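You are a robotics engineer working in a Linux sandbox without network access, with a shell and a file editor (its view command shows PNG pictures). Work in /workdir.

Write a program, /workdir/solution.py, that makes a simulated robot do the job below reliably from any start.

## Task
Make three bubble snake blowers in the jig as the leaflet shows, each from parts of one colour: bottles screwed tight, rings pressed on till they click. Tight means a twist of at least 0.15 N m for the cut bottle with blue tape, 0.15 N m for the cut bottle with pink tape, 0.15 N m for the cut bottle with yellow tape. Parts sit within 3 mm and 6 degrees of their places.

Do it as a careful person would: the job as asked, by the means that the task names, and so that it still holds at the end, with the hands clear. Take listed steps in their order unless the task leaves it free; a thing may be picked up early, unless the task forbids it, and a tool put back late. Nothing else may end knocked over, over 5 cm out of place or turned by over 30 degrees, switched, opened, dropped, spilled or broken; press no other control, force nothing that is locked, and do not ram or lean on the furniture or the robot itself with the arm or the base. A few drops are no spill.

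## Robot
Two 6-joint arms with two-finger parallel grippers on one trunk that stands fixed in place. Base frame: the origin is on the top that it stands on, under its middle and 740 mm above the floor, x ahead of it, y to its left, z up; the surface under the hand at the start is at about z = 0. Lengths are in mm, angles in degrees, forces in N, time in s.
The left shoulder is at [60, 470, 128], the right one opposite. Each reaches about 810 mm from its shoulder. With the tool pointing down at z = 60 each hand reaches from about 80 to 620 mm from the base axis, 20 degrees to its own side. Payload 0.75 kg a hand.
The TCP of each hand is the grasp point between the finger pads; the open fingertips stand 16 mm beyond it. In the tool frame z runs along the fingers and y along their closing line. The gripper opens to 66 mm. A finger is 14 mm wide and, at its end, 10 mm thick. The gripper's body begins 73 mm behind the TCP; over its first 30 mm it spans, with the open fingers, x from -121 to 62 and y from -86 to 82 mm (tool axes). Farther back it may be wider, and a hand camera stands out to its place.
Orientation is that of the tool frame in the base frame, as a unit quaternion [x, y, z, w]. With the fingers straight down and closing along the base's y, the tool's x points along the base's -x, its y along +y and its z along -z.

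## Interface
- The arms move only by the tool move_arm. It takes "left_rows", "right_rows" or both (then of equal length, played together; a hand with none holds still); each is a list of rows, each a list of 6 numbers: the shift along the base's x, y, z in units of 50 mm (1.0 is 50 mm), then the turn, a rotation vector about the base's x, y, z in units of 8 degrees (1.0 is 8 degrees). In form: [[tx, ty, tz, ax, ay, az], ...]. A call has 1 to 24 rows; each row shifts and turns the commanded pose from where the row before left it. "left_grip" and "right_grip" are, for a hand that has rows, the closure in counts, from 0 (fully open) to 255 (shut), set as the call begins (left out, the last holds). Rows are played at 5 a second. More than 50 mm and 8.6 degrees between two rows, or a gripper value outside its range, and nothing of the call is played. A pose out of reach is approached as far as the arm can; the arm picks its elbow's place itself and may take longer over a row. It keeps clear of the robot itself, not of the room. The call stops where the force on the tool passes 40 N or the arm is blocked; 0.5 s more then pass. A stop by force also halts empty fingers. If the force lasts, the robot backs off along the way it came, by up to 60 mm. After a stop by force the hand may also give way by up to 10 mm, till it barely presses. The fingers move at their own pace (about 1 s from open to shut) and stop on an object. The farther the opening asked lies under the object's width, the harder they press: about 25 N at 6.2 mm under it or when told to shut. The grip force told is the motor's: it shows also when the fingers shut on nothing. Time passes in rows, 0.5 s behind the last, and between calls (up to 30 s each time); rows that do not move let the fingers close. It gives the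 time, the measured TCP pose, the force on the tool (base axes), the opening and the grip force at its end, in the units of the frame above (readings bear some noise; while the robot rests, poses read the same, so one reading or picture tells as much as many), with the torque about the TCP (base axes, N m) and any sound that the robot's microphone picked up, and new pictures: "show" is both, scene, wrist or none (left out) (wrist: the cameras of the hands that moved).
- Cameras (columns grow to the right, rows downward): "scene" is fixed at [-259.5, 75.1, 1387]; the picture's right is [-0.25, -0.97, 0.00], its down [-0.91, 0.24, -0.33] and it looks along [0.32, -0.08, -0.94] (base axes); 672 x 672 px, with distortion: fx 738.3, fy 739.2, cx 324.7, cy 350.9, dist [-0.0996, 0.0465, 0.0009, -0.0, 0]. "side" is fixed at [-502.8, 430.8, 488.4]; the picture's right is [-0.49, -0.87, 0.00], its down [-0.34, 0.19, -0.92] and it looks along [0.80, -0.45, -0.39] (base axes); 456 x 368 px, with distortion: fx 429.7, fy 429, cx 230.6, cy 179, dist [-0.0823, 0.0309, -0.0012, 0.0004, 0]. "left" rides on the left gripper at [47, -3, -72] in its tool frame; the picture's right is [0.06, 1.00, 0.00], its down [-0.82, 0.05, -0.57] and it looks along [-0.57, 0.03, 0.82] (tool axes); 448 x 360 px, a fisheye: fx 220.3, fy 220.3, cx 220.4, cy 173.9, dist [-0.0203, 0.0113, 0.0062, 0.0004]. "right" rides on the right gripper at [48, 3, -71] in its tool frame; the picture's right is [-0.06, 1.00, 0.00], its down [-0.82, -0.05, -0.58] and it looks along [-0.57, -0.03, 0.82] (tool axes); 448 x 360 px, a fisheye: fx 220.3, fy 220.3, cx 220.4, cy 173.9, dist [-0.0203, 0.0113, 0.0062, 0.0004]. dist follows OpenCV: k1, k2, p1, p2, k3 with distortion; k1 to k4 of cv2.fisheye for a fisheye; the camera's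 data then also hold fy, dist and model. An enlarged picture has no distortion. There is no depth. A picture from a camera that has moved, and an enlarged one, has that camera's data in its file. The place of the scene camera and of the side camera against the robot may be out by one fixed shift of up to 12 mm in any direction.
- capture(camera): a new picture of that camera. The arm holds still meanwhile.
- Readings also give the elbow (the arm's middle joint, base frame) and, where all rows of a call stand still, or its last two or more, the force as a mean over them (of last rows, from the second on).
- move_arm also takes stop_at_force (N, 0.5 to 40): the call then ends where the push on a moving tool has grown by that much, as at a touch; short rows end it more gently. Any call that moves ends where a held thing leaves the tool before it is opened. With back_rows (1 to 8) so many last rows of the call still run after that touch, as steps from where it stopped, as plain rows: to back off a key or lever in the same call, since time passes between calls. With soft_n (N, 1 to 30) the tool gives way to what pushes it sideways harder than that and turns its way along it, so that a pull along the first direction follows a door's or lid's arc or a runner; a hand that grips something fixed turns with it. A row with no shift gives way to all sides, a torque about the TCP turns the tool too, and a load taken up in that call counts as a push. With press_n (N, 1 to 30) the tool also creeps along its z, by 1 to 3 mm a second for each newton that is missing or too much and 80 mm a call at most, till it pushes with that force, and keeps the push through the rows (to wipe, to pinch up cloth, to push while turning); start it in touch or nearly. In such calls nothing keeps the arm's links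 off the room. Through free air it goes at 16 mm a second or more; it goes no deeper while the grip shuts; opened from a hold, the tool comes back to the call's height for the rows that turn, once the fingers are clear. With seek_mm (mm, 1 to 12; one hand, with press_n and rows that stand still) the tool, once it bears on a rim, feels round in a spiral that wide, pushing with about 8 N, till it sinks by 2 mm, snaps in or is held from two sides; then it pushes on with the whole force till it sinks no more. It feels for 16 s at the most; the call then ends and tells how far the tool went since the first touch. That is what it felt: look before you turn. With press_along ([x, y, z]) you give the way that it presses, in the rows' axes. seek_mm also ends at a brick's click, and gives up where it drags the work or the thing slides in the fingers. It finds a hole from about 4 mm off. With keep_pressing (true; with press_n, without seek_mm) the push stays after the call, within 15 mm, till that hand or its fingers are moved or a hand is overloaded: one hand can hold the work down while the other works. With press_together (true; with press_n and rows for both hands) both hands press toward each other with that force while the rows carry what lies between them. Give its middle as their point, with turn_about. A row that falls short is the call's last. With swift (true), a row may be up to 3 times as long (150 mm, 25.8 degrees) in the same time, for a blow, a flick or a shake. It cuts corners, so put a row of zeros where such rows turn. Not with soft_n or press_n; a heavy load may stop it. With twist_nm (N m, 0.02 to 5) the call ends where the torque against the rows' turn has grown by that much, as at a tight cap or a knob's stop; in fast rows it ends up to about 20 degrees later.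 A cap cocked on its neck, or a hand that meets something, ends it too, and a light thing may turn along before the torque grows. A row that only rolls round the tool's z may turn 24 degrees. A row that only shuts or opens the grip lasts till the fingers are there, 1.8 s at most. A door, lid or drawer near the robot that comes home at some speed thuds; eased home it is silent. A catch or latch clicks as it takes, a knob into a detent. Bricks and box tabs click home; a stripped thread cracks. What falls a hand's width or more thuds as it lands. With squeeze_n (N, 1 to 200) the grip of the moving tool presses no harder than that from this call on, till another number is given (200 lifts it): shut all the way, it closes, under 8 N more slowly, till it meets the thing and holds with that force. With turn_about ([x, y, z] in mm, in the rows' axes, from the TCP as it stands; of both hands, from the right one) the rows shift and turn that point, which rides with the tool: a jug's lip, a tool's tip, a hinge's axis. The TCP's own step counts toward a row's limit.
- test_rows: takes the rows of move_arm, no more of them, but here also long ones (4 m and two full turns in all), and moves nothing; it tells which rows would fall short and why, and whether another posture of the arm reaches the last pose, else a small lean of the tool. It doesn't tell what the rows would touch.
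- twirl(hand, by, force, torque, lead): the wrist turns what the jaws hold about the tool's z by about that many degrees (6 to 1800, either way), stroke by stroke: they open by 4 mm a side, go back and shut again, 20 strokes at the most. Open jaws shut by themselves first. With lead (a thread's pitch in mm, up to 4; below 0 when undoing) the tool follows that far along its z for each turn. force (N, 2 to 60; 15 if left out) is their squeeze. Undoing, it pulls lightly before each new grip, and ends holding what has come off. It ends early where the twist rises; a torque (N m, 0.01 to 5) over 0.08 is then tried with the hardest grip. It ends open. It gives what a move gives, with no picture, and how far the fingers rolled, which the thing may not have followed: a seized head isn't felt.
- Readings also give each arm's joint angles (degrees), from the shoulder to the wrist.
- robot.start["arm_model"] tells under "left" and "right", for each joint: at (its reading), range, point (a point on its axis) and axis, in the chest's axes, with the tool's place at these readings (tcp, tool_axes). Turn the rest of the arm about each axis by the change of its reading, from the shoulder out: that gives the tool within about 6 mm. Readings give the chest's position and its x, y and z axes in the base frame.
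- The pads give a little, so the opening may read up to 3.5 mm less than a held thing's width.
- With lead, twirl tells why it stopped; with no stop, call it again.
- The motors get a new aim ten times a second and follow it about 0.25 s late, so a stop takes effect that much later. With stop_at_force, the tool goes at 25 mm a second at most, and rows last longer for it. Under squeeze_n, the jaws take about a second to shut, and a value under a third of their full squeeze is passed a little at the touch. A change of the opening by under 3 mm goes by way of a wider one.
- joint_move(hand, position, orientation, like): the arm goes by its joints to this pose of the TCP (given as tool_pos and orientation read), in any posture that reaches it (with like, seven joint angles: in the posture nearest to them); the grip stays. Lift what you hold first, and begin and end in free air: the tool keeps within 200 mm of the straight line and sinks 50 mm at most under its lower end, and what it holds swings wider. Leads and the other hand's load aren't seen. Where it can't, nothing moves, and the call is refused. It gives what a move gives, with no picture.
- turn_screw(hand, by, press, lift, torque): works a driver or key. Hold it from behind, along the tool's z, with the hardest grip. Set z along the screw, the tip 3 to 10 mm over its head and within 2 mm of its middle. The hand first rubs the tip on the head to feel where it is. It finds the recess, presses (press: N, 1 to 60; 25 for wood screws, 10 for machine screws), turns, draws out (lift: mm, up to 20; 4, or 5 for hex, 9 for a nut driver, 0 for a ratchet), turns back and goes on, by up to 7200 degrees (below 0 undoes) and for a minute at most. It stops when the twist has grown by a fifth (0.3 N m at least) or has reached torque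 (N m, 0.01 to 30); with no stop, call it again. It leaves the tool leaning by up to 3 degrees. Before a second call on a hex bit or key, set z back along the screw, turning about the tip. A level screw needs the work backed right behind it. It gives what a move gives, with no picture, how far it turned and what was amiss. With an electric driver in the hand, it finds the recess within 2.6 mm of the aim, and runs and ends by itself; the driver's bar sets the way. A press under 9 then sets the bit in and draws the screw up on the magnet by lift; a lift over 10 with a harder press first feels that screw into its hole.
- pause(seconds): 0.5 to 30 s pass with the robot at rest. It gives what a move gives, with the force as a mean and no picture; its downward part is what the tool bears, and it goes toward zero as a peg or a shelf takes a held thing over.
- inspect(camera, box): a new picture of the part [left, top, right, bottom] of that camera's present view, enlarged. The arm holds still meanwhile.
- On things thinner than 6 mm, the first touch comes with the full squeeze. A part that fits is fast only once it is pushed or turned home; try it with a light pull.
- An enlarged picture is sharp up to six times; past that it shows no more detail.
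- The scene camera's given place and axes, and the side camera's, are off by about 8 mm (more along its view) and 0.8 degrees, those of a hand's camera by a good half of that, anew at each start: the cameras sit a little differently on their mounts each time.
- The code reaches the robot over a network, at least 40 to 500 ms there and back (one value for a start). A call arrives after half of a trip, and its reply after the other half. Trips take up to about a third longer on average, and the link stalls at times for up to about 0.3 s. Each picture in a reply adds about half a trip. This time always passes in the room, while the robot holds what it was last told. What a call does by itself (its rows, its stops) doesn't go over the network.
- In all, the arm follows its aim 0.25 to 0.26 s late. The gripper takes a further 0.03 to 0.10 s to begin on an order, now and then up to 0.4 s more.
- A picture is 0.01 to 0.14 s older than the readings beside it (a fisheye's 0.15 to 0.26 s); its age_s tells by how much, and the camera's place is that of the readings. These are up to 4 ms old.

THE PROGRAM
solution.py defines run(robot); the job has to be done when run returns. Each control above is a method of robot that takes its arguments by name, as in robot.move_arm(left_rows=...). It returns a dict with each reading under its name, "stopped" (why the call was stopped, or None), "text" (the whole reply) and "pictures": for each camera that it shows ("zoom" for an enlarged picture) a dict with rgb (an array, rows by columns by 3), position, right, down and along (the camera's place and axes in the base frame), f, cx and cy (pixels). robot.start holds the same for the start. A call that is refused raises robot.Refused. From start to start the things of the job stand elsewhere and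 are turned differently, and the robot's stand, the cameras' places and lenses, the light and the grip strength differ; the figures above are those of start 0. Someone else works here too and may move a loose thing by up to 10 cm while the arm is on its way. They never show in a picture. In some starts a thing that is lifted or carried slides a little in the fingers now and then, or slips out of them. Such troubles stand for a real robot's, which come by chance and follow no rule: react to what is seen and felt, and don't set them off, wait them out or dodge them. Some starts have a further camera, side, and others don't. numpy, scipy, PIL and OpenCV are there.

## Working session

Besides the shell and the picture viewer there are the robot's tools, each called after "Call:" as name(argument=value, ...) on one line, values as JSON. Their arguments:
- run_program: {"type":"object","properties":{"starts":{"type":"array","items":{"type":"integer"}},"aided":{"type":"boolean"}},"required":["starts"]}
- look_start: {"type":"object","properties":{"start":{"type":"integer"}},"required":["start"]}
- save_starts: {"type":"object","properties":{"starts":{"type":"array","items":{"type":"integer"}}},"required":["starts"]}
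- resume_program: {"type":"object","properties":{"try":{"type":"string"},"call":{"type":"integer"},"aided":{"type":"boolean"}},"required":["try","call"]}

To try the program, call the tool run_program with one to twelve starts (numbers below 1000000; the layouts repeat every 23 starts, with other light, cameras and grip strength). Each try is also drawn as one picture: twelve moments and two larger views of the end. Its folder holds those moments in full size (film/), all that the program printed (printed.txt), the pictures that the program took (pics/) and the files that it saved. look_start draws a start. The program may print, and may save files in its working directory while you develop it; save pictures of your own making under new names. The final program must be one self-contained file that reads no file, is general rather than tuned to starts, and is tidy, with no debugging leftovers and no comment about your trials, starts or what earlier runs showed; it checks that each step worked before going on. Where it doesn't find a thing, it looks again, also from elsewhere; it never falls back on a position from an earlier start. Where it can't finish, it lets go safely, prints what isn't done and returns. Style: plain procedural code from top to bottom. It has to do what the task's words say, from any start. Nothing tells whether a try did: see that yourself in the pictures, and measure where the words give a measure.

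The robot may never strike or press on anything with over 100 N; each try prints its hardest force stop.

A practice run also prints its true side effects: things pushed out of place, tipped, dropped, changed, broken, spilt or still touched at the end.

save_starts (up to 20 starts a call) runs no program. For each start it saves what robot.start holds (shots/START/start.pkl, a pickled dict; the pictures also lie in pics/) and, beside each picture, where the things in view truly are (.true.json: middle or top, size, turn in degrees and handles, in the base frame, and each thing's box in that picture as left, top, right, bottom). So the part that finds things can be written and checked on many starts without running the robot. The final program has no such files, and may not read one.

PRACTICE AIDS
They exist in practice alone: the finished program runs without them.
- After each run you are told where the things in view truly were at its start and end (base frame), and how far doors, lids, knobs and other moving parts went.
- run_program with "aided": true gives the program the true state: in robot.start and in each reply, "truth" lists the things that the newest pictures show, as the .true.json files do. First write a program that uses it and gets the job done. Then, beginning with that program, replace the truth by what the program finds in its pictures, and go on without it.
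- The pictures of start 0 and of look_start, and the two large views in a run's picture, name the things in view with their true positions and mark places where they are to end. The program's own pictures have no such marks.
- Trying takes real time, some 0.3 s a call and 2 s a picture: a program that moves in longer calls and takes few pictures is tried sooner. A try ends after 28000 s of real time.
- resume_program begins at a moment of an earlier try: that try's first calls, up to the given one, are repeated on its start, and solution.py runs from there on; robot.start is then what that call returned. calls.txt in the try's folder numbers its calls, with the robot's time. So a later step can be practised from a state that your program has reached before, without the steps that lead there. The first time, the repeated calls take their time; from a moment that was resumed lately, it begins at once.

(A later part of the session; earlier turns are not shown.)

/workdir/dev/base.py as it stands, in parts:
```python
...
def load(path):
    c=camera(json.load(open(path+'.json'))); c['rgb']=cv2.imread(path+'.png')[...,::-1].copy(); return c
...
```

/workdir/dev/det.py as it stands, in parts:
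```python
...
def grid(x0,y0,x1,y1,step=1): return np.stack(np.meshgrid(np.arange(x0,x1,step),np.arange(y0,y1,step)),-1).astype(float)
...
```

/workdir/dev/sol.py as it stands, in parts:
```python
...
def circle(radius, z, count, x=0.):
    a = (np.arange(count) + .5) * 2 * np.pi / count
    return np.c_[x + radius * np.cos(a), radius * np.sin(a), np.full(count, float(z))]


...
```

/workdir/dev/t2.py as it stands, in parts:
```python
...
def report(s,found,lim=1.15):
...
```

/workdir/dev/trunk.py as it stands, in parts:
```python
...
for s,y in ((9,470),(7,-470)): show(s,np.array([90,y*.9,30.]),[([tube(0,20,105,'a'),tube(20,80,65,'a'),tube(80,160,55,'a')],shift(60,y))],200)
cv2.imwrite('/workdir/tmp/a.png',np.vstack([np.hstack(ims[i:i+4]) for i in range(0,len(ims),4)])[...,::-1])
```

Call:
run_program(starts=[0,15])

```text
start 0: the program ran to its end; ended at 179 s after 113 calls; force stops 0; side effects: none; picture: runs/010_start0/film.png
truly, at the start (base frame, mm): blue mouthpiece middle [224.0, 190.0, 22.0], turned -105.0 degrees; one-way valve middle [369.0, -151.0, 13.0], turned 167.0 degrees; blue terry hood middle [492.0, -384.0, 11.0], turned -91.0 degrees; pink mouthpiece middle [267.0, 257.0, 22.0], turned -156.0 degrees; one-way valve middle [148.0, -60.0, 13.0], turned 31.0 degrees; pink terry hood middle [233.0, -104.0, 11.0], turned -154.0 degrees; yellow mouthpiece middle [92.0, 251.0, 22.0], turned -29.0 degrees; one-way valve middle [264.0, 114.0, 13.0], turned -115.0 degrees; yellow terry hood middle [269.0, -562.0, 11.0], turned 32.0 degrees; cut bottle with blue tape middle [488.0, 256.0, 58.0], turned 62.0 degrees; blue clamp ring middle [217.0, -196.0, 7.0], turned -90.0 degrees; cut bottle with pink tape middle [397.0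, 62.0, 58.0], turned 50.0 degrees; pink clamp ring middle [184.0, -377.0, 7.0], turned 130.0 degrees; cut bottle with yellow tape middle [398.0, 143.0, 72.0], turned -126.0 degrees; yellow clamp ring middle [420.0, -247.0, 7.0], turned 65.0 degrees; peg board middle [384.0, 220.0, 17.0], turned -98.0 degrees
truly, at the end (base frame, mm): blue mouthpiece middle [224.0, 190.0, 22.0], turned -105.0 degrees; one-way valve middle [369.0, -151.0, 13.0], turned 167.0 degrees; blue terry hood middle [492.0, -384.0, 11.0], turned -91.0 degrees; pink mouthpiece middle [267.0, 257.0, 22.0], turned -156.0 degrees; one-way valve middle [148.0, -60.0, 13.0], turned 31.0 degrees; pink terry hood middle [233.0, -104.0, 11.0], turned -154.0 degrees; yellow mouthpiece middle [92.0, 251.0, 22.0], turned -29.0 degrees; one-way valve middle [264.0, 114.0, 13.0], turned -115.0 degrees; yellow terry hood middle [269.0, -562.0, 11.0], turned 32.0 degrees; cut bottle with blue tape middle [488.0, 256.0, 58.0], turned 62.0 degrees; blue clamp ring middle [217.0, -196.0, 7.0], turned -90.0 degrees; cut bottle with pink tape middle [397.0, 62.0, 58.0], turned 50.0 degrees; pink clamp ring middle [184.0, -377.0, 7.0], turned 130.0 degrees; cut bottle with yellow tape middle [398.0, 143.0, 72.0], turned -126.0 degrees; yellow clamp ring middle [420.0, -247.0, 7.0], turned 65.0 degrees; peg board middle [384.0, 220.0, 17.0], turned -98.0 degrees
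  0.7]
left [300, 300, 200] [0, 0, -20] [-1.1 -0.2  0.3] [-0.6 -0.1 -1.1] [ 0.3 -0.4  1. ] [ 0.7 -0.2  1.4]
left [300, 300, 200] [2, 0, 0] [-0.1 -0.5 -0.5] [0.1 0.9 1.6] [-0.3  0.2  1.3] [-0.2  0.3 -1.4]
left [300, 300, 200] [0, -2, 0] [-0.2 -0.2 -1. ] [ 0.6 -0.6  0.4] [ 0.5 -0.6  0.6] [ 0.2 -0.3  0.9]
left [300, 300, 200] [-1, 1, 1] [-1.4  0.8 -0.2] [-0.5 -0.7 -1.1] [-0.7  0.1  1. ] [-0.8  1.4 -0.6]
left [310, 20, 200] [0, 0, 0] [ -0.1  -1.3 -12.1] [-0.  -0.7 -2.5] [0.3 0.8 2.2] [0.2 0.1 2.1]
left [310, 20, 200] [0, 0, -20] [-1.6  1.8  0.4] [-1.   1.3  5.8] [1.1 0.9 1.1] [ 0.4  0.3 -2.3]
left [310, 20, 200] [2, 0, 0] [ 0.  -0.5  2.5] [ 1.   0.3 -1.8] [ 0.1 -0.1 -0.7] [-0.5 -0.4  0.7]
left [310, 20, 200] [0, -2, 0] [-0.3 -0.2  4.2] [-0.7 -0.7 -0. ] [ 0.1 -0.1 -2.3] [ 0.2 -0.2 -2.2]
left [310, 20, 200] [-1, 1, 1] [-1.9  0.4 -0.9] [-0.8  0.7 -0.6] [ 0.3 -0.7  5.6] [ 0.9 -1.7  2.2]
left [200, 200, 190] [0, 0, 0] [-1.6  0.9  3.3] [-0.7 -0.7 -0.4] [ 0.5 -0.3 -0.9] [ 0.3  0.1 -0.7]
left [200, 200, 190] [0, 0, -20] [0.1 0.4 0.2]
left [200, 200, 190] [2, 0, 0] [ 1.2  0.5 -1.2] [ 0.3 -0.5  0. ]
left [200, 200, 190] [0, -2, 0] [-0.8 -1.1  0.2] [-0.5 -1.9 -0.1] [ 0.3  1.  -1.2] [-0.8 -0.3 -0.2]
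left [200, 200, 190] [-1, 1, 1] [ 0.2 -1.2  0.7] [-0.2  0.6  0.5] [0.5 0.1 0.3]
right [300, 300, 200] [0, 0, 0] [ 0.5  0.9 -1.3] [-0.5  0.3  0. ]
right [300, 300, 200] [0, 0, -20] [-0.3 -0.8 -0.1] [-0.2  0.6 -0.5] [0.7 0.4 0.2] [ 1.  -0.3  1.2]
right [300, 300, 200] [2, 0, 0] [-0.4  0.2  0.3]
right [300, 300, 200] [0, -2, 0] [ 0.4 -1.4 -0.7] [ 0.5 -0.3 -0.2]
right [300, 300, 200] [-1, 1, 1] [-0.1  0.  -0.7] [0.1 0.2 1.1] [-0.3 -0.4  0.1]
right [310, 20, 200] [0, 0, 0] [ 1.5  0.9 -3.6] [-0.6  1.6 -5.5] [-1.6  0.9  2. ] [ 1.1 -0.8 -1.4]
right [310, 20, 200] [0, 0, -20] [ 0.8 -1.1 -0.5] [-1.1  1.1 -0.3] [0.2 0.5 0.2]
right [310, 20, 200] [2, 0, 0] [-0.6 -0.2  1.5] [ 0.2 -0.8  4.8] [-0.9  0.3  0.4] [ 0.2  0.5 -1.5]
right [310, 20, 200] [0, -2, 0] [-0.3 -0.1 -7.6] [-0.1 -0.1 -0.5]
right [310, 20, 200] [-1, 1, 1] [0.6 0.2 3. ] [-1.2  0.9  2.2] [ 0.6 -0.7  2.7] [ 1.2 -0.8  3.8]
right [200, 200, 190] [0, 0, 0] [-0.9 -1.5  3.2] [-0.1  0.3 -0. ]
right [200, 200, 190] [0, 0, -20] [ 0.4 -1.3 -1.2] [-1.1  0.  -2.1] [-0.7  1.9  1.5] [0.1 0.7 0.8]
right [200, 200, 190] [2, 0, 0] [ 0.7 -0.4  1.3] [ 0.  -0.8 -1.4] [ 1.   0.1 -0.1] [-0.4 -0.2 -1.2]
right [200, 200, 190] [0, -2, 0] [-0.2  0.2  0.2]
right [200, 200, 190] [-1, 1, 1] [-0.8  0.3 -0. ] [0.3 0.4 1. ] [-0.5 -0.6 -1.7] [-0.3 -0.9 -1.6]

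start 15: the program ran to its end; ended at 176 s after 119 calls; force stops 0; side effects: none; picture: runs/010_start15/film.png
truly, at the start (base frame, mm): blue mouthpiece middle [445.0, 68.0, 22.0], turned 33.0 degrees; one-way valve middle [461.0, 472.0, 13.0], turned 155.0 degrees; blue terry hood middle [254.0, -346.0, 11.0], turned 161.0 degrees; pink mouthpiece middle [236.0, 364.0, 22.0], turned -146.0 degrees; one-way valve middle [292.0, 490.0, 13.0], turned 32.0 degrees; pink terry hood middle [216.0, -125.0, 11.0], turned -14.0 degrees; yellow mouthpiece middle [44.0, 309.0, 22.0], turned -91.0 degrees; one-way valve middle [534.0, 368.0, 13.0], turned -42.0 degrees; yellow terry hood middle [173.0, -247.0, 11.0], turned 103.0 degrees; cut bottle with blue tape middle [325.0, 43.0, 70.0], turned 69.0 degrees; blue clamp ring middle [330.0, -543.0, 7.0], turned -155.0 degrees; cut bottle with pink tape middle [334.0, 391.0, 58.0], turned -93.0 degrees; pink clamp ring middle [539.0, -419.0, 7.0], turned 169.0 degrees; cut bottle with yellow tape middle [260.0, 294.0, 24.0], turned 93.0 degrees; yellow clamp ring middle [318.0, -239.0, 7.0], turned -14.0 degrees; peg board middle [415.0, 290.0, 17.0], turned -90.0 degrees
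truly, at the end (base frame, mm): blue mouthpiece middle [445.0, 68.0, 22.0], turned 33.0 degrees; one-way valve middle [461.0, 472.0, 13.0], turned 155.0 degrees; blue terry hood middle [254.0, -346.0, 11.0], turned 161.0 degrees; pink mouthpiece middle [236.0, 364.0, 22.0], turned -146.0 degrees; one-way valve middle [292.0, 490.0, 13.0], turned 32.0 degrees; pink terry hood middle [216.0, -125.0, 11.0], turned -14.0 degrees; yellow mouthpiece middle [44.0, 309.0, 22.0], turned -91.0 degrees; one-way valve middle [534.0, 368.0, 13.0], turned -42.0 degrees; yellow terry hood middle [173.0, -247.0, 11.0], turned 103.0 degrees; cut bottle with blue tape middle [325.0, 43.0, 70.0], turned 69.0 degrees; blue clamp ring middle [330.0, -543.0, 7.0], turned -155.0 degrees; cut bottle with pink tape middle [334.0, 391.0, 58.0], turned -93.0 degrees; pink clamp ring middle [539.0, -419.0, 7.0], turned 169.0 degrees; cut bottle with yellow tape middle [260.0, 294.0, 24.0], turned 93.0 degrees; yellow clamp ring middle [318.0, -239.0, 7.0], turned -14.0 degrees; peg board middle [415.0, 290.0, 17.0], turned -90.0 degrees
8] [-0.8  0.1 -0.4]
left [300, 300, 200] [2, 0, 0] [ 1.3 -1.4  1.1] [ 1.  -0.5 -0.1] [-0.6  0.6 -0.6] [-0.2 -0.9 -0. ]
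left [300, 300, 200] [0, -2, 0] [-0.7  0.4  0.8] [-0.1 -0.6 -0.3]
left [300, 300, 200] [-1, 1, 1] [-0.9 -0.2 -2.5] [-0.3  1.2  0.3] [-1.2  0.8 -0.6] [0.9 0.1 1. ]
left [310, 20, 200] [0, 0, 0] [ 0.1 -0.6  1.6] [ 0.3 -0.6 -4.9] [-0.1 -0.2  0.8] [-0.3  0.2 -4.6]
left [310, 20, 200] [0, 0, -20] [-0.3  1.6 -4.3] [0.9 0.3 0.3] [ 0.5 -1.6 -0.2] [-1.   1.3  1.3]
left [310, 20, 200] [2, 0, 0] [-0.1  1.1  5.5] [-0.8  1.8 -1.7] [ 0.2 -0.9  1.9] [-0.6 -0.8 -0.6]
left [310, 20, 200] [0, -2, 0] [-0.1 -0.6  2.8] [-0.3  0.4  0.5]
left [310, 20, 200] [-1, 1, 1] [-0.  -0.5 -1.3] [-0.3 -0.4 -5.8] [0.6 0.3 0.7] [0.2 0.4 4.6]
left [200, 200, 190] [0, 0, 0] [-0.8  1.3  3.9] [ 0.5 -0.8  0.5] [-0.1  0.1 -1.1] [ 0.2 -0.5  1.2]
left [200, 200, 190] [0, 0, -20] [ 0.5  0.1 -0.7] [ 0.6 -1.   0.3] [ 0.9 -0.9  0.3] [-0.8  1.   0.2]
left [200, 200, 190] [2, 0, 0] [ 0.   0.1 -0. ]
left [200, 200, 190] [0, -2, 0] [-0.7 -1.   0.7] [-1.   0.1 -1.4] [ 2.  -1.8  1.4] [ 1.6 -1.4  1.3]
left [200, 200, 190] [-1, 1, 1] [-0.5  0.2 -0.8] [-0.5  1.4 -0.2] [ 0.2 -0.3  0.8] [-1.1 -0.1 -0.5]
right [300, 300, 200] [0, 0, 0] [-1.   2.3 -0.8] [-0.1 -0.4  0.2]
right [300, 300, 200] [0, 0, -20] [-0.3 -1.  -0. ] [ 0.7 -0.5 -1.6] [ 0.9 -0.   0.5] [ 0.5 -0.1  0.3]
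right [300, 300, 200] [2, 0, 0] [ 0.3  1.  -0.4] [1.5 0.2 1.1] [ 0.4 -0.2  0.2]
right [300, 300, 200] [0, -2, 0] [-0.4  0.4 -0.6] [ 0.3 -0.3 -0.4]
right [300, 300, 200] [-1, 1, 1] [1.2 0.6 3.3] [ 0.1 -0.2  1.5] [-0.4 -0.3 -1.2] [ 0.5  0.3 -1.1]
right [310, 20, 200] [0, 0, 0] [-1.8  1.2  5.9] [ 1.2  1.2 -1.8] [0.8 0.8 2. ] [ 0.6  0.9 -1.6]
right [310, 20, 200] [0, 0, -20] [ 0.   0.5 -3.1] [-0.3  0.5 -1.7] [ 0.5 -0.5  0.8] [1.1 0.5 2.3]
right [310, 20, 200] [2, 0, 0] [-0.2  1.   5.3] [-0.   0.4  2. ] [ 1.4  0.4 -0.6] [ 0.1  0.9 -2.9]
right [310, 20, 200] [0, -2, 0] [-0.2  0.3 -4.2] [0.2 1.  2.8] [-0.7 -1.8 -0.2] [ 0.4 -0.4  3.5]
right [310, 20, 200] [-1, 1, 1] [-0.1  0.3  2.2] [-0.3  0.9  1. ] [-1.4 -1.2 -3.8] [ 0.1 -0.1 -0.2]
right [200, 200, 190] [0, 0, 0] [-0.9 -1.4  0.4] [-1.3  0.2 -0.8] [-0.1  1.6  1.8] [-0.6 -1.1 -0.9]
right [200, 200, 190] [0, 0, -20] [-0.1  0.  -0.5]
right [200, 200, 190] [2, 0, 0] [ 0.1 -0.9 -2.2] [ 0.6 -0.5  0.6] [-0.3  0.4  0.6] [-2.  -1.1 -2. ]
right [200, 200, 190] [0, -2, 0] [-1.7 -0.8  0.8] [-0.  -0.1  0.6]
right [200, 200, 190] [-1, 1, 1] [ 1.3  1.2 -0. ] [ 0.1  0.5 -0.7] [0.6 1.1 0.9] [ 0.  -0.7 -0.8]
```

```bash
cd /workdir/dev && cat > lag2.py <<'EOF'
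from t1 import *
import matplotlib; matplotlib.use('Agg'); import matplotlib.pyplot as plt
fig,ax=plt.subplots(4,6,figsize=(18,10))
for r,(s,h) in enumerate([(0,'left'),(0,'right'),(15,'left'),(15,'right')]):
    log=[l for l in pickle.load(open(f'/workdir/runs/010_start{s}/log.pkl','rb')) if l[0]==h]
    off=pickle.load(open(f'/workdir/runs/010_start{s}/job.pkl','rb'))[0]['arms'][h]['offsets']
    a0,q0,l0,a1,q1,g=(np.array([l[i] for l in log]) for i in range(1,7))
    grp=np.digitize(q1[:,2]-off[2],[55,95])
    for j in range(6):
        ax[r,j].scatter(np.clip((q1-q0)[:,j],-1.5,1.5),(a1-q1+off)[:,j],c=grp,s=12,cmap='brg'); ax[r,j].grid()
plt.tight_layout(); plt.savefig('/workdir/tmp/a.png',dpi=85)
EOF
python3 lag2.py; python3 -c "
import pickle,numpy as np
from t2 import *
for s in (0,15):
    job,views=pickle.load(open(f'/workdir/runs/010_start{s}/job.pkl','rb')); print(report(s,job['things'],1.2)); print(open(f'/workdir/runs/010_start{s}/printed.txt').readline())
"
```

```text
["('bottle', 'blue') err [-1.7  3.   1.6] tilt 0/1 merit 1.18 sup 0.53 [0.74, 0.71, 0.68]", "('bottle', 'yellow') err [0.3 2.9 0.5] tilt 0/1 merit 1.15 sup 0.45 [0.87, 0.72, 0.72, 0.72, 0.71, 0.69, 0.59, 0.51]"]
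survey 87.87861609458923 15

["MISS ('bottle', 'pink') [334.0, 391.0, 58.0] tilt 0", "('bottle', 'yellow') err [-4.8  0.7  1.4] tilt 90/88 merit 1.19 sup 0.52 [0.89, 0.85, 0.78]"]
survey 71.97385549545288 14
Traceback (most recent call last):
  File "/workdir/dev/lag2.py", line 2, in <module>
    import matplotlib; matplotlib.use('Agg'); import matplotlib.pyplot as plt
    ^^^^^^^^^^^^^^^^^
ModuleNotFoundError: No module named 'matplotlib'
```

```bash
cd /workdir/dev && cat > lag2.py <<'EOF'
from t1 import *
np.set_printoptions(precision=2,suppress=True,linewidth=220)
rows=[]
for r,(s,h) in enumerate([(0,'left'),(0,'right'),(15,'left')]):
    log=[l for l in pickle.load(open(f'/workdir/runs/010_start{s}/log.pkl','rb')) if l[0]==h]
    off=pickle.load(open(f'/workdir/runs/010_start{s}/job.pkl','rb'))[0]['arms'][h]['offsets']
    a0,q0,l0,a1,q1,g=(np.array([l[i] for l in log]) for i in range(1,7))
    grp=np.digitize(q1[:,2]-off[2],[55,95]); tiles=[]
    for j in range(6):
        im=np.full((260,260,3),255,np.uint8); y=(a1-q1+off)[:,j]; y=y-np.median(y)
        for k in np.arange(-1.5,1.6,.5): cv2.line(im,(0,int(130+k*80)),(260,int(130+k*80)),(220,)*3); cv2.line(im,(int(130+k*80),0),(int(130+k*80),260),(220,)*3)
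        for x,yy,c in zip(np.clip((q1-q0)[:,j],-1.5,1.5),y,grp): cv2.circle(im,(int(130+x*80),int(130-yy*80)),2,[(0,0,255),(0,150,0),(255,0,0)][c],-1)
        tiles.append(im)
    rows.append(np.hstack(tiles))
    if r==0:
        for i in range(20,36): print((a1-a0)[i],(q1-q0)[i])
cv2.imwrite('/workdir/tmp/a.png',np.vstack(rows))
EOF
python3 lag2.py
```

```text
[-0.09 -0.69  1.1   0.12 -0.58 -0.19] [-0.18 -1.13  1.07  0.15 -0.82 -0.14]
[ 0.4   1.1  -1.1  -0.3   0.4  -0.04] [ 0.04 -0.01  0.03  0.01 -0.19 -0.1 ]
[ 0.05 -1.73  6.47 -0.04 -4.64  0.3 ] [ 0.07 -1.41  6.65  0.05 -4.82  0.1 ]
[-0.4   1.1  -1.27 -0.1   0.59 -0.3 ] [ 0.08 -0.11 -0.86 -0.29  0.46  0.04]
[-0.1   0.89 -0.41  0.3   0.12 -0.08] [-0.22  1.1  -0.98  0.1   0.7  -0.32]
[ 0.4  -1.1   1.1   0.09 -0.58  0.3 ] [ 0.04  0.12  0.45  0.15 -0.39  0.17]
[-0.51 -0.02 -1.51 -0.3   0.44 -0.43] [-0.1   0.03 -0.97 -0.04  0.37 -0.11]
[-0.01 -0.05  1.1  -0.02 -0.4  -0.02] [-0.07 -0.08  0.97 -0.18 -0.74  0.02]
[ 0.4   1.1  -1.1   0.3   0.41 -0.04] [ 0.07 -0.06 -0.1   0.09  0.09 -0.28]
[-0.02  0.09 -0.3   0.06  0.32  0.3 ] [ 0.07  0.05 -0.35 -0.    0.3   0.07]
[ 0.02  0.59 -0.95  0.07  0.41  0.27] [-0.02  0.42 -1.4   0.26  0.76  0.01]
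[ 0.11  0.17  1.1  -0.3  -0.4   0.26] [ 0.14  0.42  0.08 -0.21 -0.02  0.73]
[-0.4  -1.1   0.42  0.01 -0.32 -0.47] [-0.1   0.03  0.38 -0.01 -0.26 -0.21]
[-0.01 -0.28  0.04  0.02 -0.07 -0.26] [-0.01 -0.13  0.21  0.01 -0.24 -0.37]
[ 0.44 -0.53  0.48  0.    0.31  0.34] [ 0.18 -0.7   0.77  0.07  0.02  0.19]
[-0.4   1.1  -1.1  -0.07  0.07 -0.3 ] [-0.09 -0.   -0.05 -0.07 -0.03 -0.25]
```

View /workdir/tmp/a.png

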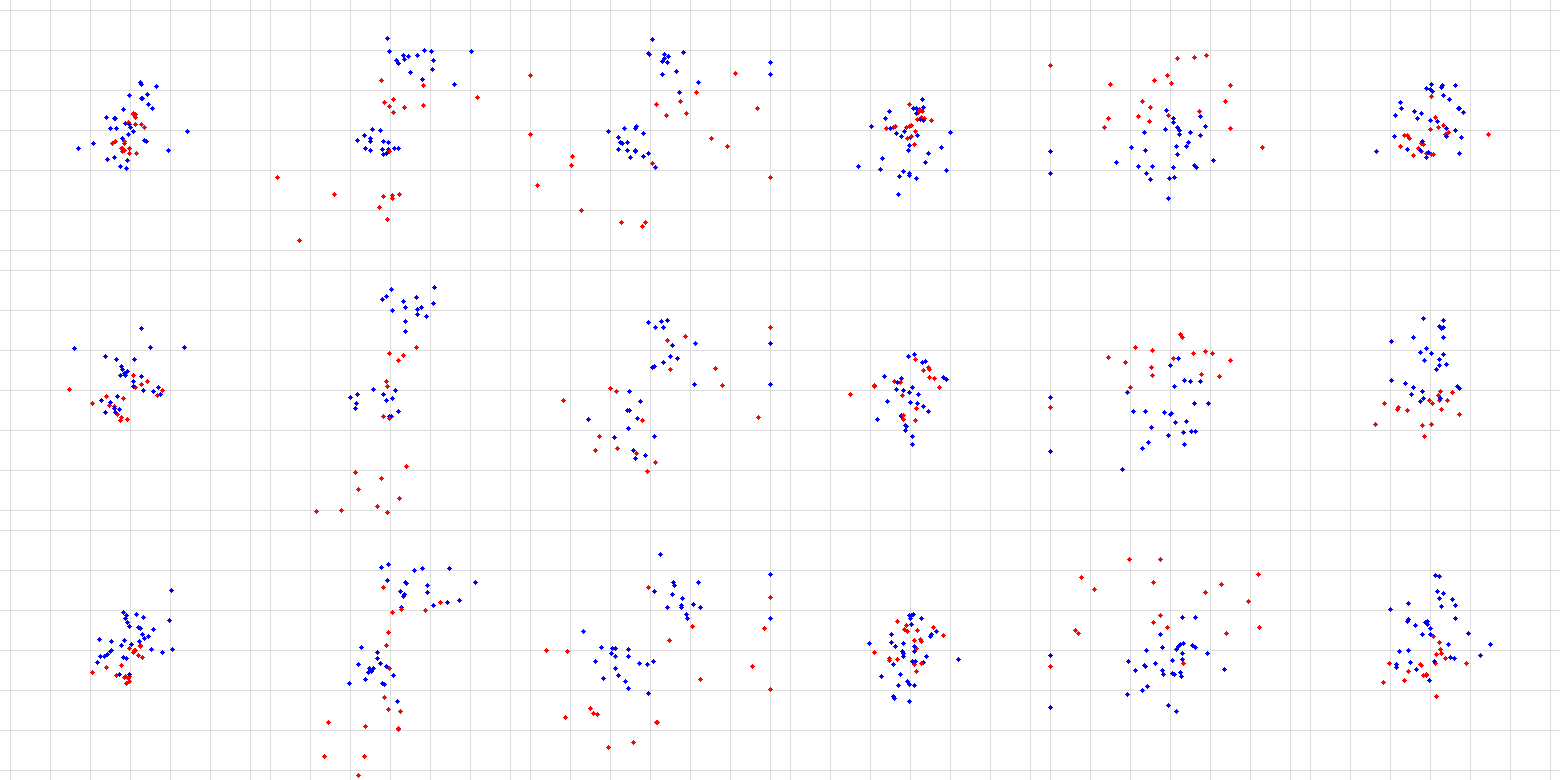

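```bash
cd /workdir && ls && wc -l src/*.py && cat src/a_geometry.py src/b_shapes.py
```

```text
build.py
dev
mont.py
pics
runs
shots
solution.py
src
start0
tmp
  184 src/a_geometry.py
  156 src/b_shapes.py
  170 src/c_vision.py
  153 src/d_map.py
   48 src/e_find.py
   72 src/e_furniture.py
  260 src/f_motion.py
  113 src/g_plan.py
   50 src/h_survey.py
 1206 total
"""Assemble three bubble snake blowers in the jig.

The hand cameras survey the table, which also calibrates the arms. Every part is then
looked at closely, picked up, measured in the hand, put in its place and checked.
Lengths are in mm and angles in degrees. Poses are 4 x 4 matrices in the base frame; the
origin of a part lies on its axis at its lower end, as it sits in the finished blower.
"""
import itertools

import cv2
import numpy as np
from numpy.linalg import inv, norm
from scipy.optimize import least_squares
from scipy.sparse.csgraph import dijkstra
from scipy.spatial import ConvexHull, cKDTree
from scipy.spatial.transform import Rotation

# ---------------------------------------------------------------- poses and arms

SIDE = {'left': 1, 'right': -1}
UP = np.array([0., 0., 1.])
DOWN = np.diag([-1., 1., -1.])
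SHOULDER = np.array([60., 470., 128.])
UPPER_ARM = np.array([60., 0., 300.])
FOREARM, HAND = 300., 200.


def unit(v):
    v = np.asarray(v, float)
    return v / (norm(v, axis=-1, keepdims=True) + 1e-12)


def rot(vector):
    return cv2.Rodrigues(np.radians(np.asarray(vector, float)))[0]


def rotvec(R):
    return Rotation.from_matrix(R).as_rotvec(degrees=True)


def pose(R=np.eye(3), p=(0, 0, 0)):
    T = np.eye(4)
    T[:3, :3], T[:3, 3] = R, p
    return T


def shift(x=0., y=0., z=0.):
    return pose(p=(x, y, z))


def spin(angle):
    return pose(rot([0, 0, angle]))


def apply(T, points):
    return np.asarray(points, float) @ T[:3, :3].T + T[:3, 3]


def nudge(T, step, pivot):
    """T shifted by step[:3] and turned by step[3:] about the point pivot."""
    R = rot(step[3:])
    return pose(R @ T[:3, :3], R @ (T[:3, 3] - pivot) + pivot + step[:3])


def bearing(v):
    return np.degrees(np.arctan2(v[1], v[0]))


def lean(T):
    """The angle between a pose's z and the vertical."""
    return np.degrees(np.arccos(np.clip(T[2, 2], -1, 1)))


def pointing(p, heading=0., tilt=0.):
    """A tool pose at p: fingers down, then raised by tilt toward the heading."""
    return pose(rot([0, 0, heading]) @ rot([0, -tilt, 0]) @ DOWN, p)


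def links(hand, q):
    """The poses of the upper arm, the forearm and the tool at joint angles q."""
    s = SIDE[hand]
    upper = pose(rot([0, 0, -s * q[0]]) @ rot([0, q[1], 0]), SHOULDER * [1, s, 1])
    fore = upper @ pose(rot([0, q[2], 0]), UPPER_ARM)
    wrist = rot([0, 0, -s * q[3]]) @ rot([0, q[4], 0]) @ rot([0, 0, -s * q[5]])
    return upper, fore, fore @ pose(wrist, wrist[:, 2] * HAND + UP * FOREARM)


def forward(hand, q):
    return links(hand, q)[2]


def inverse(hand, T):
    """Joint angles for the tool pose T, or None where it is out of reach."""
    s, upper = SIDE[hand], norm(UPPER_ARM)
    w = T[:3, 3] - T[:3, 2] * HAND - SHOULDER * [1, s, 1]
    cos = (w @ w - upper ** 2 - FOREARM ** 2) / (2 * upper * FOREARM)
    if abs(cos) > 1:
        return None
    bend = np.arccos(cos)
    slope = np.arctan2(norm(w[:2]), w[2]) - np.arctan2(FOREARM * np.sin(bend), upper + FOREARM * cos)
    crook = np.arctan2(UPPER_ARM[0], UPPER_ARM[2])
    M = (rot([0, 0, bearing(w)]) @ rot([0, np.degrees(slope + bend), 0])).T @ T[:3, :3]
    return np.degrees([-s * np.arctan2(w[1], w[0]), slope - crook, bend + crook,
                       -s * np.arctan2(M[1, 2], M[0, 2]), np.arccos(np.clip(M[2, 2], -1, 1)),
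                       -s * np.arctan2(M[2, 1], -M[2, 0])])


def read_pose(reply, hand):
    R = Rotation.from_quat(reply[hand + '_orientation']).as_matrix()
    return pose(R, reply[hand + '_tool_pos'])


def read_joints(reply, hand):
    q = inverse(hand, read_pose(reply, hand))
    return np.delete(reply[hand + '_joint angles'], 2) if q is None else q


# ---------------------------------------------------------------- cameras

def view_of(picture):
    """A picture with its camera's pose as given (T) and nothing masked out (blind)."""
    axes = np.array([picture['right'], picture['down'], picture['along']], float).T
    T = pose(Rotation.from_matrix(axes).as_matrix(), picture['position'])
    return dict(picture, T=T, fy=picture.get('fy', picture['f']), cache={},
                blind=np.zeros(picture['rgb'].shape[:2], np.float32))


def fisheye(view, angle):
    return angle * np.polyval(np.r_[view['dist'][3::-1], 1], angle ** 2)


def project(view, points):
    X = (np.asarray(points, float) - view['T'][:3, 3]) @ view['T'][:3, :3]
    x, y, z = X[..., 0], X[..., 1], X[..., 2]
    if view.get('model') == 'fisheye':
        r = np.hypot(x, y) + 1e-9
        gain = fisheye(view, np.arctan2(r, z)) / r
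    else:
        gain = 1 / np.maximum(z, 1.)
        if view.get('dist') is not None:
            gain = gain * np.polyval([view['dist'][1], view['dist'][0], 1], (x * x + y * y) * gain ** 2)
    return np.stack([view['f'] * gain * x + view['cx'], view['fy'] * gain * y + view['cy']], -1)


def rays(view, pixels):
    xy = (np.asarray(pixels, float) - [view['cx'], view['cy']]) / [view['f'], view['fy']]
    r = norm(xy, axis=-1, keepdims=True) + 1e-9
    angle = np.arctan(r)
    if view.get('dist') is not None:
        angles = np.linspace(0, 1.5 if view['model'] == 'fisheye' else .9, 200)
        fan = apply(view['T'], 100 * np.c_[np.sin(angles), 0 * angles, np.cos(angles)])
        angle = np.interp(r, (project(view, fan)[:, 0] - view['cx']) / view['f'], angles)
    return np.concatenate([xy / r * np.sin(angle), np.cos(angle)], -1) @ view['T'][:3, :3].T


def eye_of(view):
    return view['T'][:3, 3]


def scale_at(view, point):
    """Pixels per mm."""
    return view['f'] / norm(point - eye_of(view))


def at_height(view, pixel, z):
    ray = rays(view, pixel)
    return eye_of(view) + ray * (z - eye_of(view)[2]) / min(ray[2], -1e-3)


def mesh(*axes):
    return np.stack(np.meshgrid(*axes), -1).astype(float)


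def sample(image, pixels, outside=0.):
    pixels = np.asarray(pixels, np.float32)
    flat = pixels.reshape(len(pixels), -1, 2)
    values = cv2.remap(image, flat, None, cv2.INTER_LINEAR, borderValue=(outside,) * 3)
    return values.reshape(pixels.shape[:-1] + image.shape[2:])


def shown(view, pixels):
    return sample(view['blind'], pixels, 1.) < .3


# ---------------------------------------------------------------- shapes: lists of convex solids

def circle(radius, z, count, x=0.):
    a = (np.arange(count) + .5) * 2 * np.pi / count
    return np.c_[x + radius * np.cos(a), radius * np.sin(a), np.full(count, float(z))]


def oblong(x0, x1, y0, y1, z):
    return [[x0, y0, z], [x1, y0, z], [x1, y1, z], [x0, y1, z]]


def prism(low, high, colour):
    """The solid between two polygons."""
    low, high = np.array(low, float), np.array(high, float)
    planes = np.unique(ConvexHull(np.vstack([low, high])).equations.round(6), axis=0)
    return dict(low=low, high=high, planes=planes, colour=colour, z=(low[0, 2], high[0, 2]))


def hexagon(z0, z1, apothem, colour, bore=0., x=0.):
    radius = apothem / np.cos(np.pi / 6)
    solid = prism(circle(radius, z0, 6, x), circle(radius, z1, 6, x), colour)
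    if bore:
        solid['hole'] = hexagon(z0, z1, bore, colour, x=x)
    return solid


def tube(z0, z1, radius, colour, top=None, bore=0., x=0.):
    """A round solid along z; top is its upper radius where that differs."""
    low, high = circle(radius, z0, 24, x), circle(top or radius, z1, 24, x)
    solid = prism(low, high, colour) if top else dict(low=low, high=high, colour=colour, z=(z0, z1))
    solid.update(radii=(radius, top or radius), axis=np.array([x, 0., 0.]))
    if bore:
        solid['hole'] = tube(z0, z1, bore, colour, x=x)
    return solid


def shape_of(kind, colour):
    """What can be seen of a part: of a clear bottle, only its tape and its collar."""
    if kind == 'mouthpiece':
        return [tube(0, 1.4, 11.2, colour), tube(1.4, 5.9, 11.2, colour, top=8.6), tube(5.9, 20, 8.6, colour),
                hexagon(20, 29.7, 19, colour), tube(29.7, 43.8, 17.7, colour, bore=15.2)]
    if kind == 'valve':
        return [tube(0, 1.5, 13, colour), tube(1.5, 24.7, 7.45, colour)]
    if kind == 'bottle':
        return [dict(tube(58, 76.8, 24, colour, bore=23.4), clear=True), tube(15, 17, 14.5, 'collar', bore=12)]
    if kind == 'hood':
        return [tube(0, 22, 27.5, colour, top=26.2)]
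    return [tube(0, 11, 29.5, 'glossy ' + colour, bore=27), tube(11, 13.8, 29.5, 'glossy ' + colour, bore=22)]


def finger_shape(width, whole=False):
    """The fingers in the tool frame: their tips, or all that the hand camera sees of them."""
    levels = [(16, 5.2, 0, .1), (-22, 13.4, 1, 14.4)] + [(-53, 28, 2, 27), (-73, 28, 2, 30)] * whole
    shape = []
    for s in (1, -1):
        cuts = [oblong(3.3 - x, 3.3 + x, s * (width / 2 + inner), s * (width / 2 + outer), z)
                for z, x, inner, outer in levels]
        shape += [prism(low, high, 'black') for low, high in zip(cuts[1:], cuts)]
    return shape


def board(length, width, height):
    return prism(*(oblong(-length / 2, length / 2, -width / 2, width / 2, z) for z in (0, height)), 'wood')


SOCKETS = {'blue': 105., 'pink': 0., 'yellow': -105.}  # along the jig's x, which points to the left
JIG = [board(310, 83.6, 12)] + [hexagon(z0, z1, 25.1, 'white', bore, x) for x in SOCKETS.values()
                                for z0, z1, bore in ((12, 32.6, 12.8), (32.6, 41.2, 19.85))]
PEG_BOARD = [board(250, 70, 14)] + [tube(14, 34, 8, 'wood', x=x) for x in (-85, 0, 85)]
LEAFLET = [prism(oblong(0, 190, -210, 210, 4), oblong(125.5, 128, -210, 210, 273), 'paper')]


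def middle_of(shape):
    """The middle of a shape and half its greatest extent."""
    corners = np.vstack([solid[end] for solid in shape for end in ('low', 'high')])
    return (corners.min(0) + corners.max(0)) / 2, np.ptp(corners, axis=0).max() / 2


def crossing(solid, origin, D, grow):
    """Where the rays origin + t * D enter and leave a solid."""
    if 'planes' in solid:
        normals, offsets = solid['planes'][:, :3], solid['planes'][:, 3]
        along = D @ normals.T + 1e-12
        t = (grow - offsets - normals @ origin) / along
        return np.where(along < 0, t, -np.inf).max(1), np.where(along > 0, t, np.inf).min(1)
    o = origin - solid['axis']
    a = D[:, 0] ** 2 + D[:, 1] ** 2 + 1e-9
    b = D[:, :2] @ o[:2] / a
    square = b * b - (o[:2] @ o[:2] - (solid['radii'][0] + grow) ** 2) / a
    half = np.where(square > 0, np.sqrt(np.abs(square)), -1e6)
    ends = (np.add(solid['z'], [-grow, grow]) - o[2])[:, None] / (D[:, 2] + 1e-12)
    return np.maximum(-b - half, ends.min(0)), np.minimum(-b + half, ends.max(0))


def first_hit(shape, eye, points, grow=0.):
    """Where the rays from eye through points (t = 1) first meet a shape, and on which solid."""
    hits = []
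    for solid in shape:
        enter, leave = crossing(solid, eye, points - eye, grow)
        if 'hole' in solid:
            a, b = crossing(solid['hole'], eye, points - eye, abs(grow) + .01)
            enter = np.where((a <= enter) & (enter < b), b, enter)
        hits.append(np.where((enter < leave) & (leave > 0), enter, np.inf))
    t = np.min(hits, axis=0)
    return t, np.where(np.isinf(t), -1, np.argmin(hits, axis=0))


def along_lines(A, B, step):
    """Points on the lines from A to B, and the direction at each."""
    counts = (norm(B - A, axis=1) / step).astype(int)
    i = np.repeat(np.arange(len(A)), counts)
    t = (np.arange(len(i)) - np.repeat(np.cumsum(counts) - counts, counts) + 1) / (counts[i] + 1)
    return A[i] + t[:, None] * (B - A)[i], unit(B - A)[i]


def edges_of(solid, eye, step):
    """Points and directions along a solid's edges, and along its outline as seen from eye."""
    edges = []
    for part in [solid] + ([solid['hole']] if 'hole' in solid else []):
        if 'radii' in part:
            for radius, z in zip(part['radii'], part['z']):
                points = circle(radius, z, int(2 * np.pi * radius / step) + 4)
                edges.append((points + part['axis'], unit(np.cross(UP, points))))
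        else:
            edges += [along_lines(part[end], np.roll(part[end], 1, 0), step) for end in ('low', 'high')]
    if 'radii' not in solid:
        return edges + [along_lines(solid['low'], solid['high'], step)]
    (r0, r1), (z0, z1), e = solid['radii'], solid['z'], eye - solid['axis']
    cos = (r0 + (r1 - r0) * (e[2] - z0) / (z1 - z0)) / (norm(e[:2]) + 1e-9)
    if abs(cos) < 1:
        a = np.arctan2(e[1], e[0]) + np.array([-1, 1]) * np.arccos(cos)
        out = np.c_[np.cos(a), np.sin(a), 0 * a]
        edges.append(along_lines(solid['axis'] + out * r0 + UP * z0, solid['axis'] + out * r1 + UP * z1, step))
    return edges


def visible_edges(shape, eye, step):
    """Edge points, their normals, the colour on either side, and which side is a top face."""
    P, D = map(np.vstack, zip(*(edge for solid in shape for edge in edges_of(solid, eye, step))))
    keep = (first_hit(shape, eye, P, -.3)[0] - 1) * norm(P - eye, axis=1) > -2.5
    P, D = P[keep], D[keep]
    N = unit(np.cross(D, P - eye))
    names = np.array([solid['colour'] for solid in shape] + [''])
    tops = np.array([solid['z'][1] for solid in shape] + [np.inf])
    depth, colours, top = [], [], []
    for beside in (P + .6 * N, P - .6 * N):
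        t, index = first_hit(shape, eye, beside)
        t = np.minimum(t, 9)
        depth.append((t - 1) * norm(P - eye, axis=1))
        colours.append(names[index])
        top.append((np.abs(eye[2] + t * (beside[:, 2] - eye[2]) - tops[index]) < .02) & (np.abs(depth[-1]) < 4))
    seam = (colours[0] == colours[1]) & (top[0] == top[1]) & (np.abs(D[:, 2]) < .5) & (np.abs(depth[0] - depth[1]) < 3)
    keep = (np.maximum(*depth) > -1.5) & ~seam & ((colours[0] != '') | (colours[1] != ''))
    return P[keep], N[keep], np.stack(colours, 1)[keep], (1. * top[0] - top[1])[keep]
```

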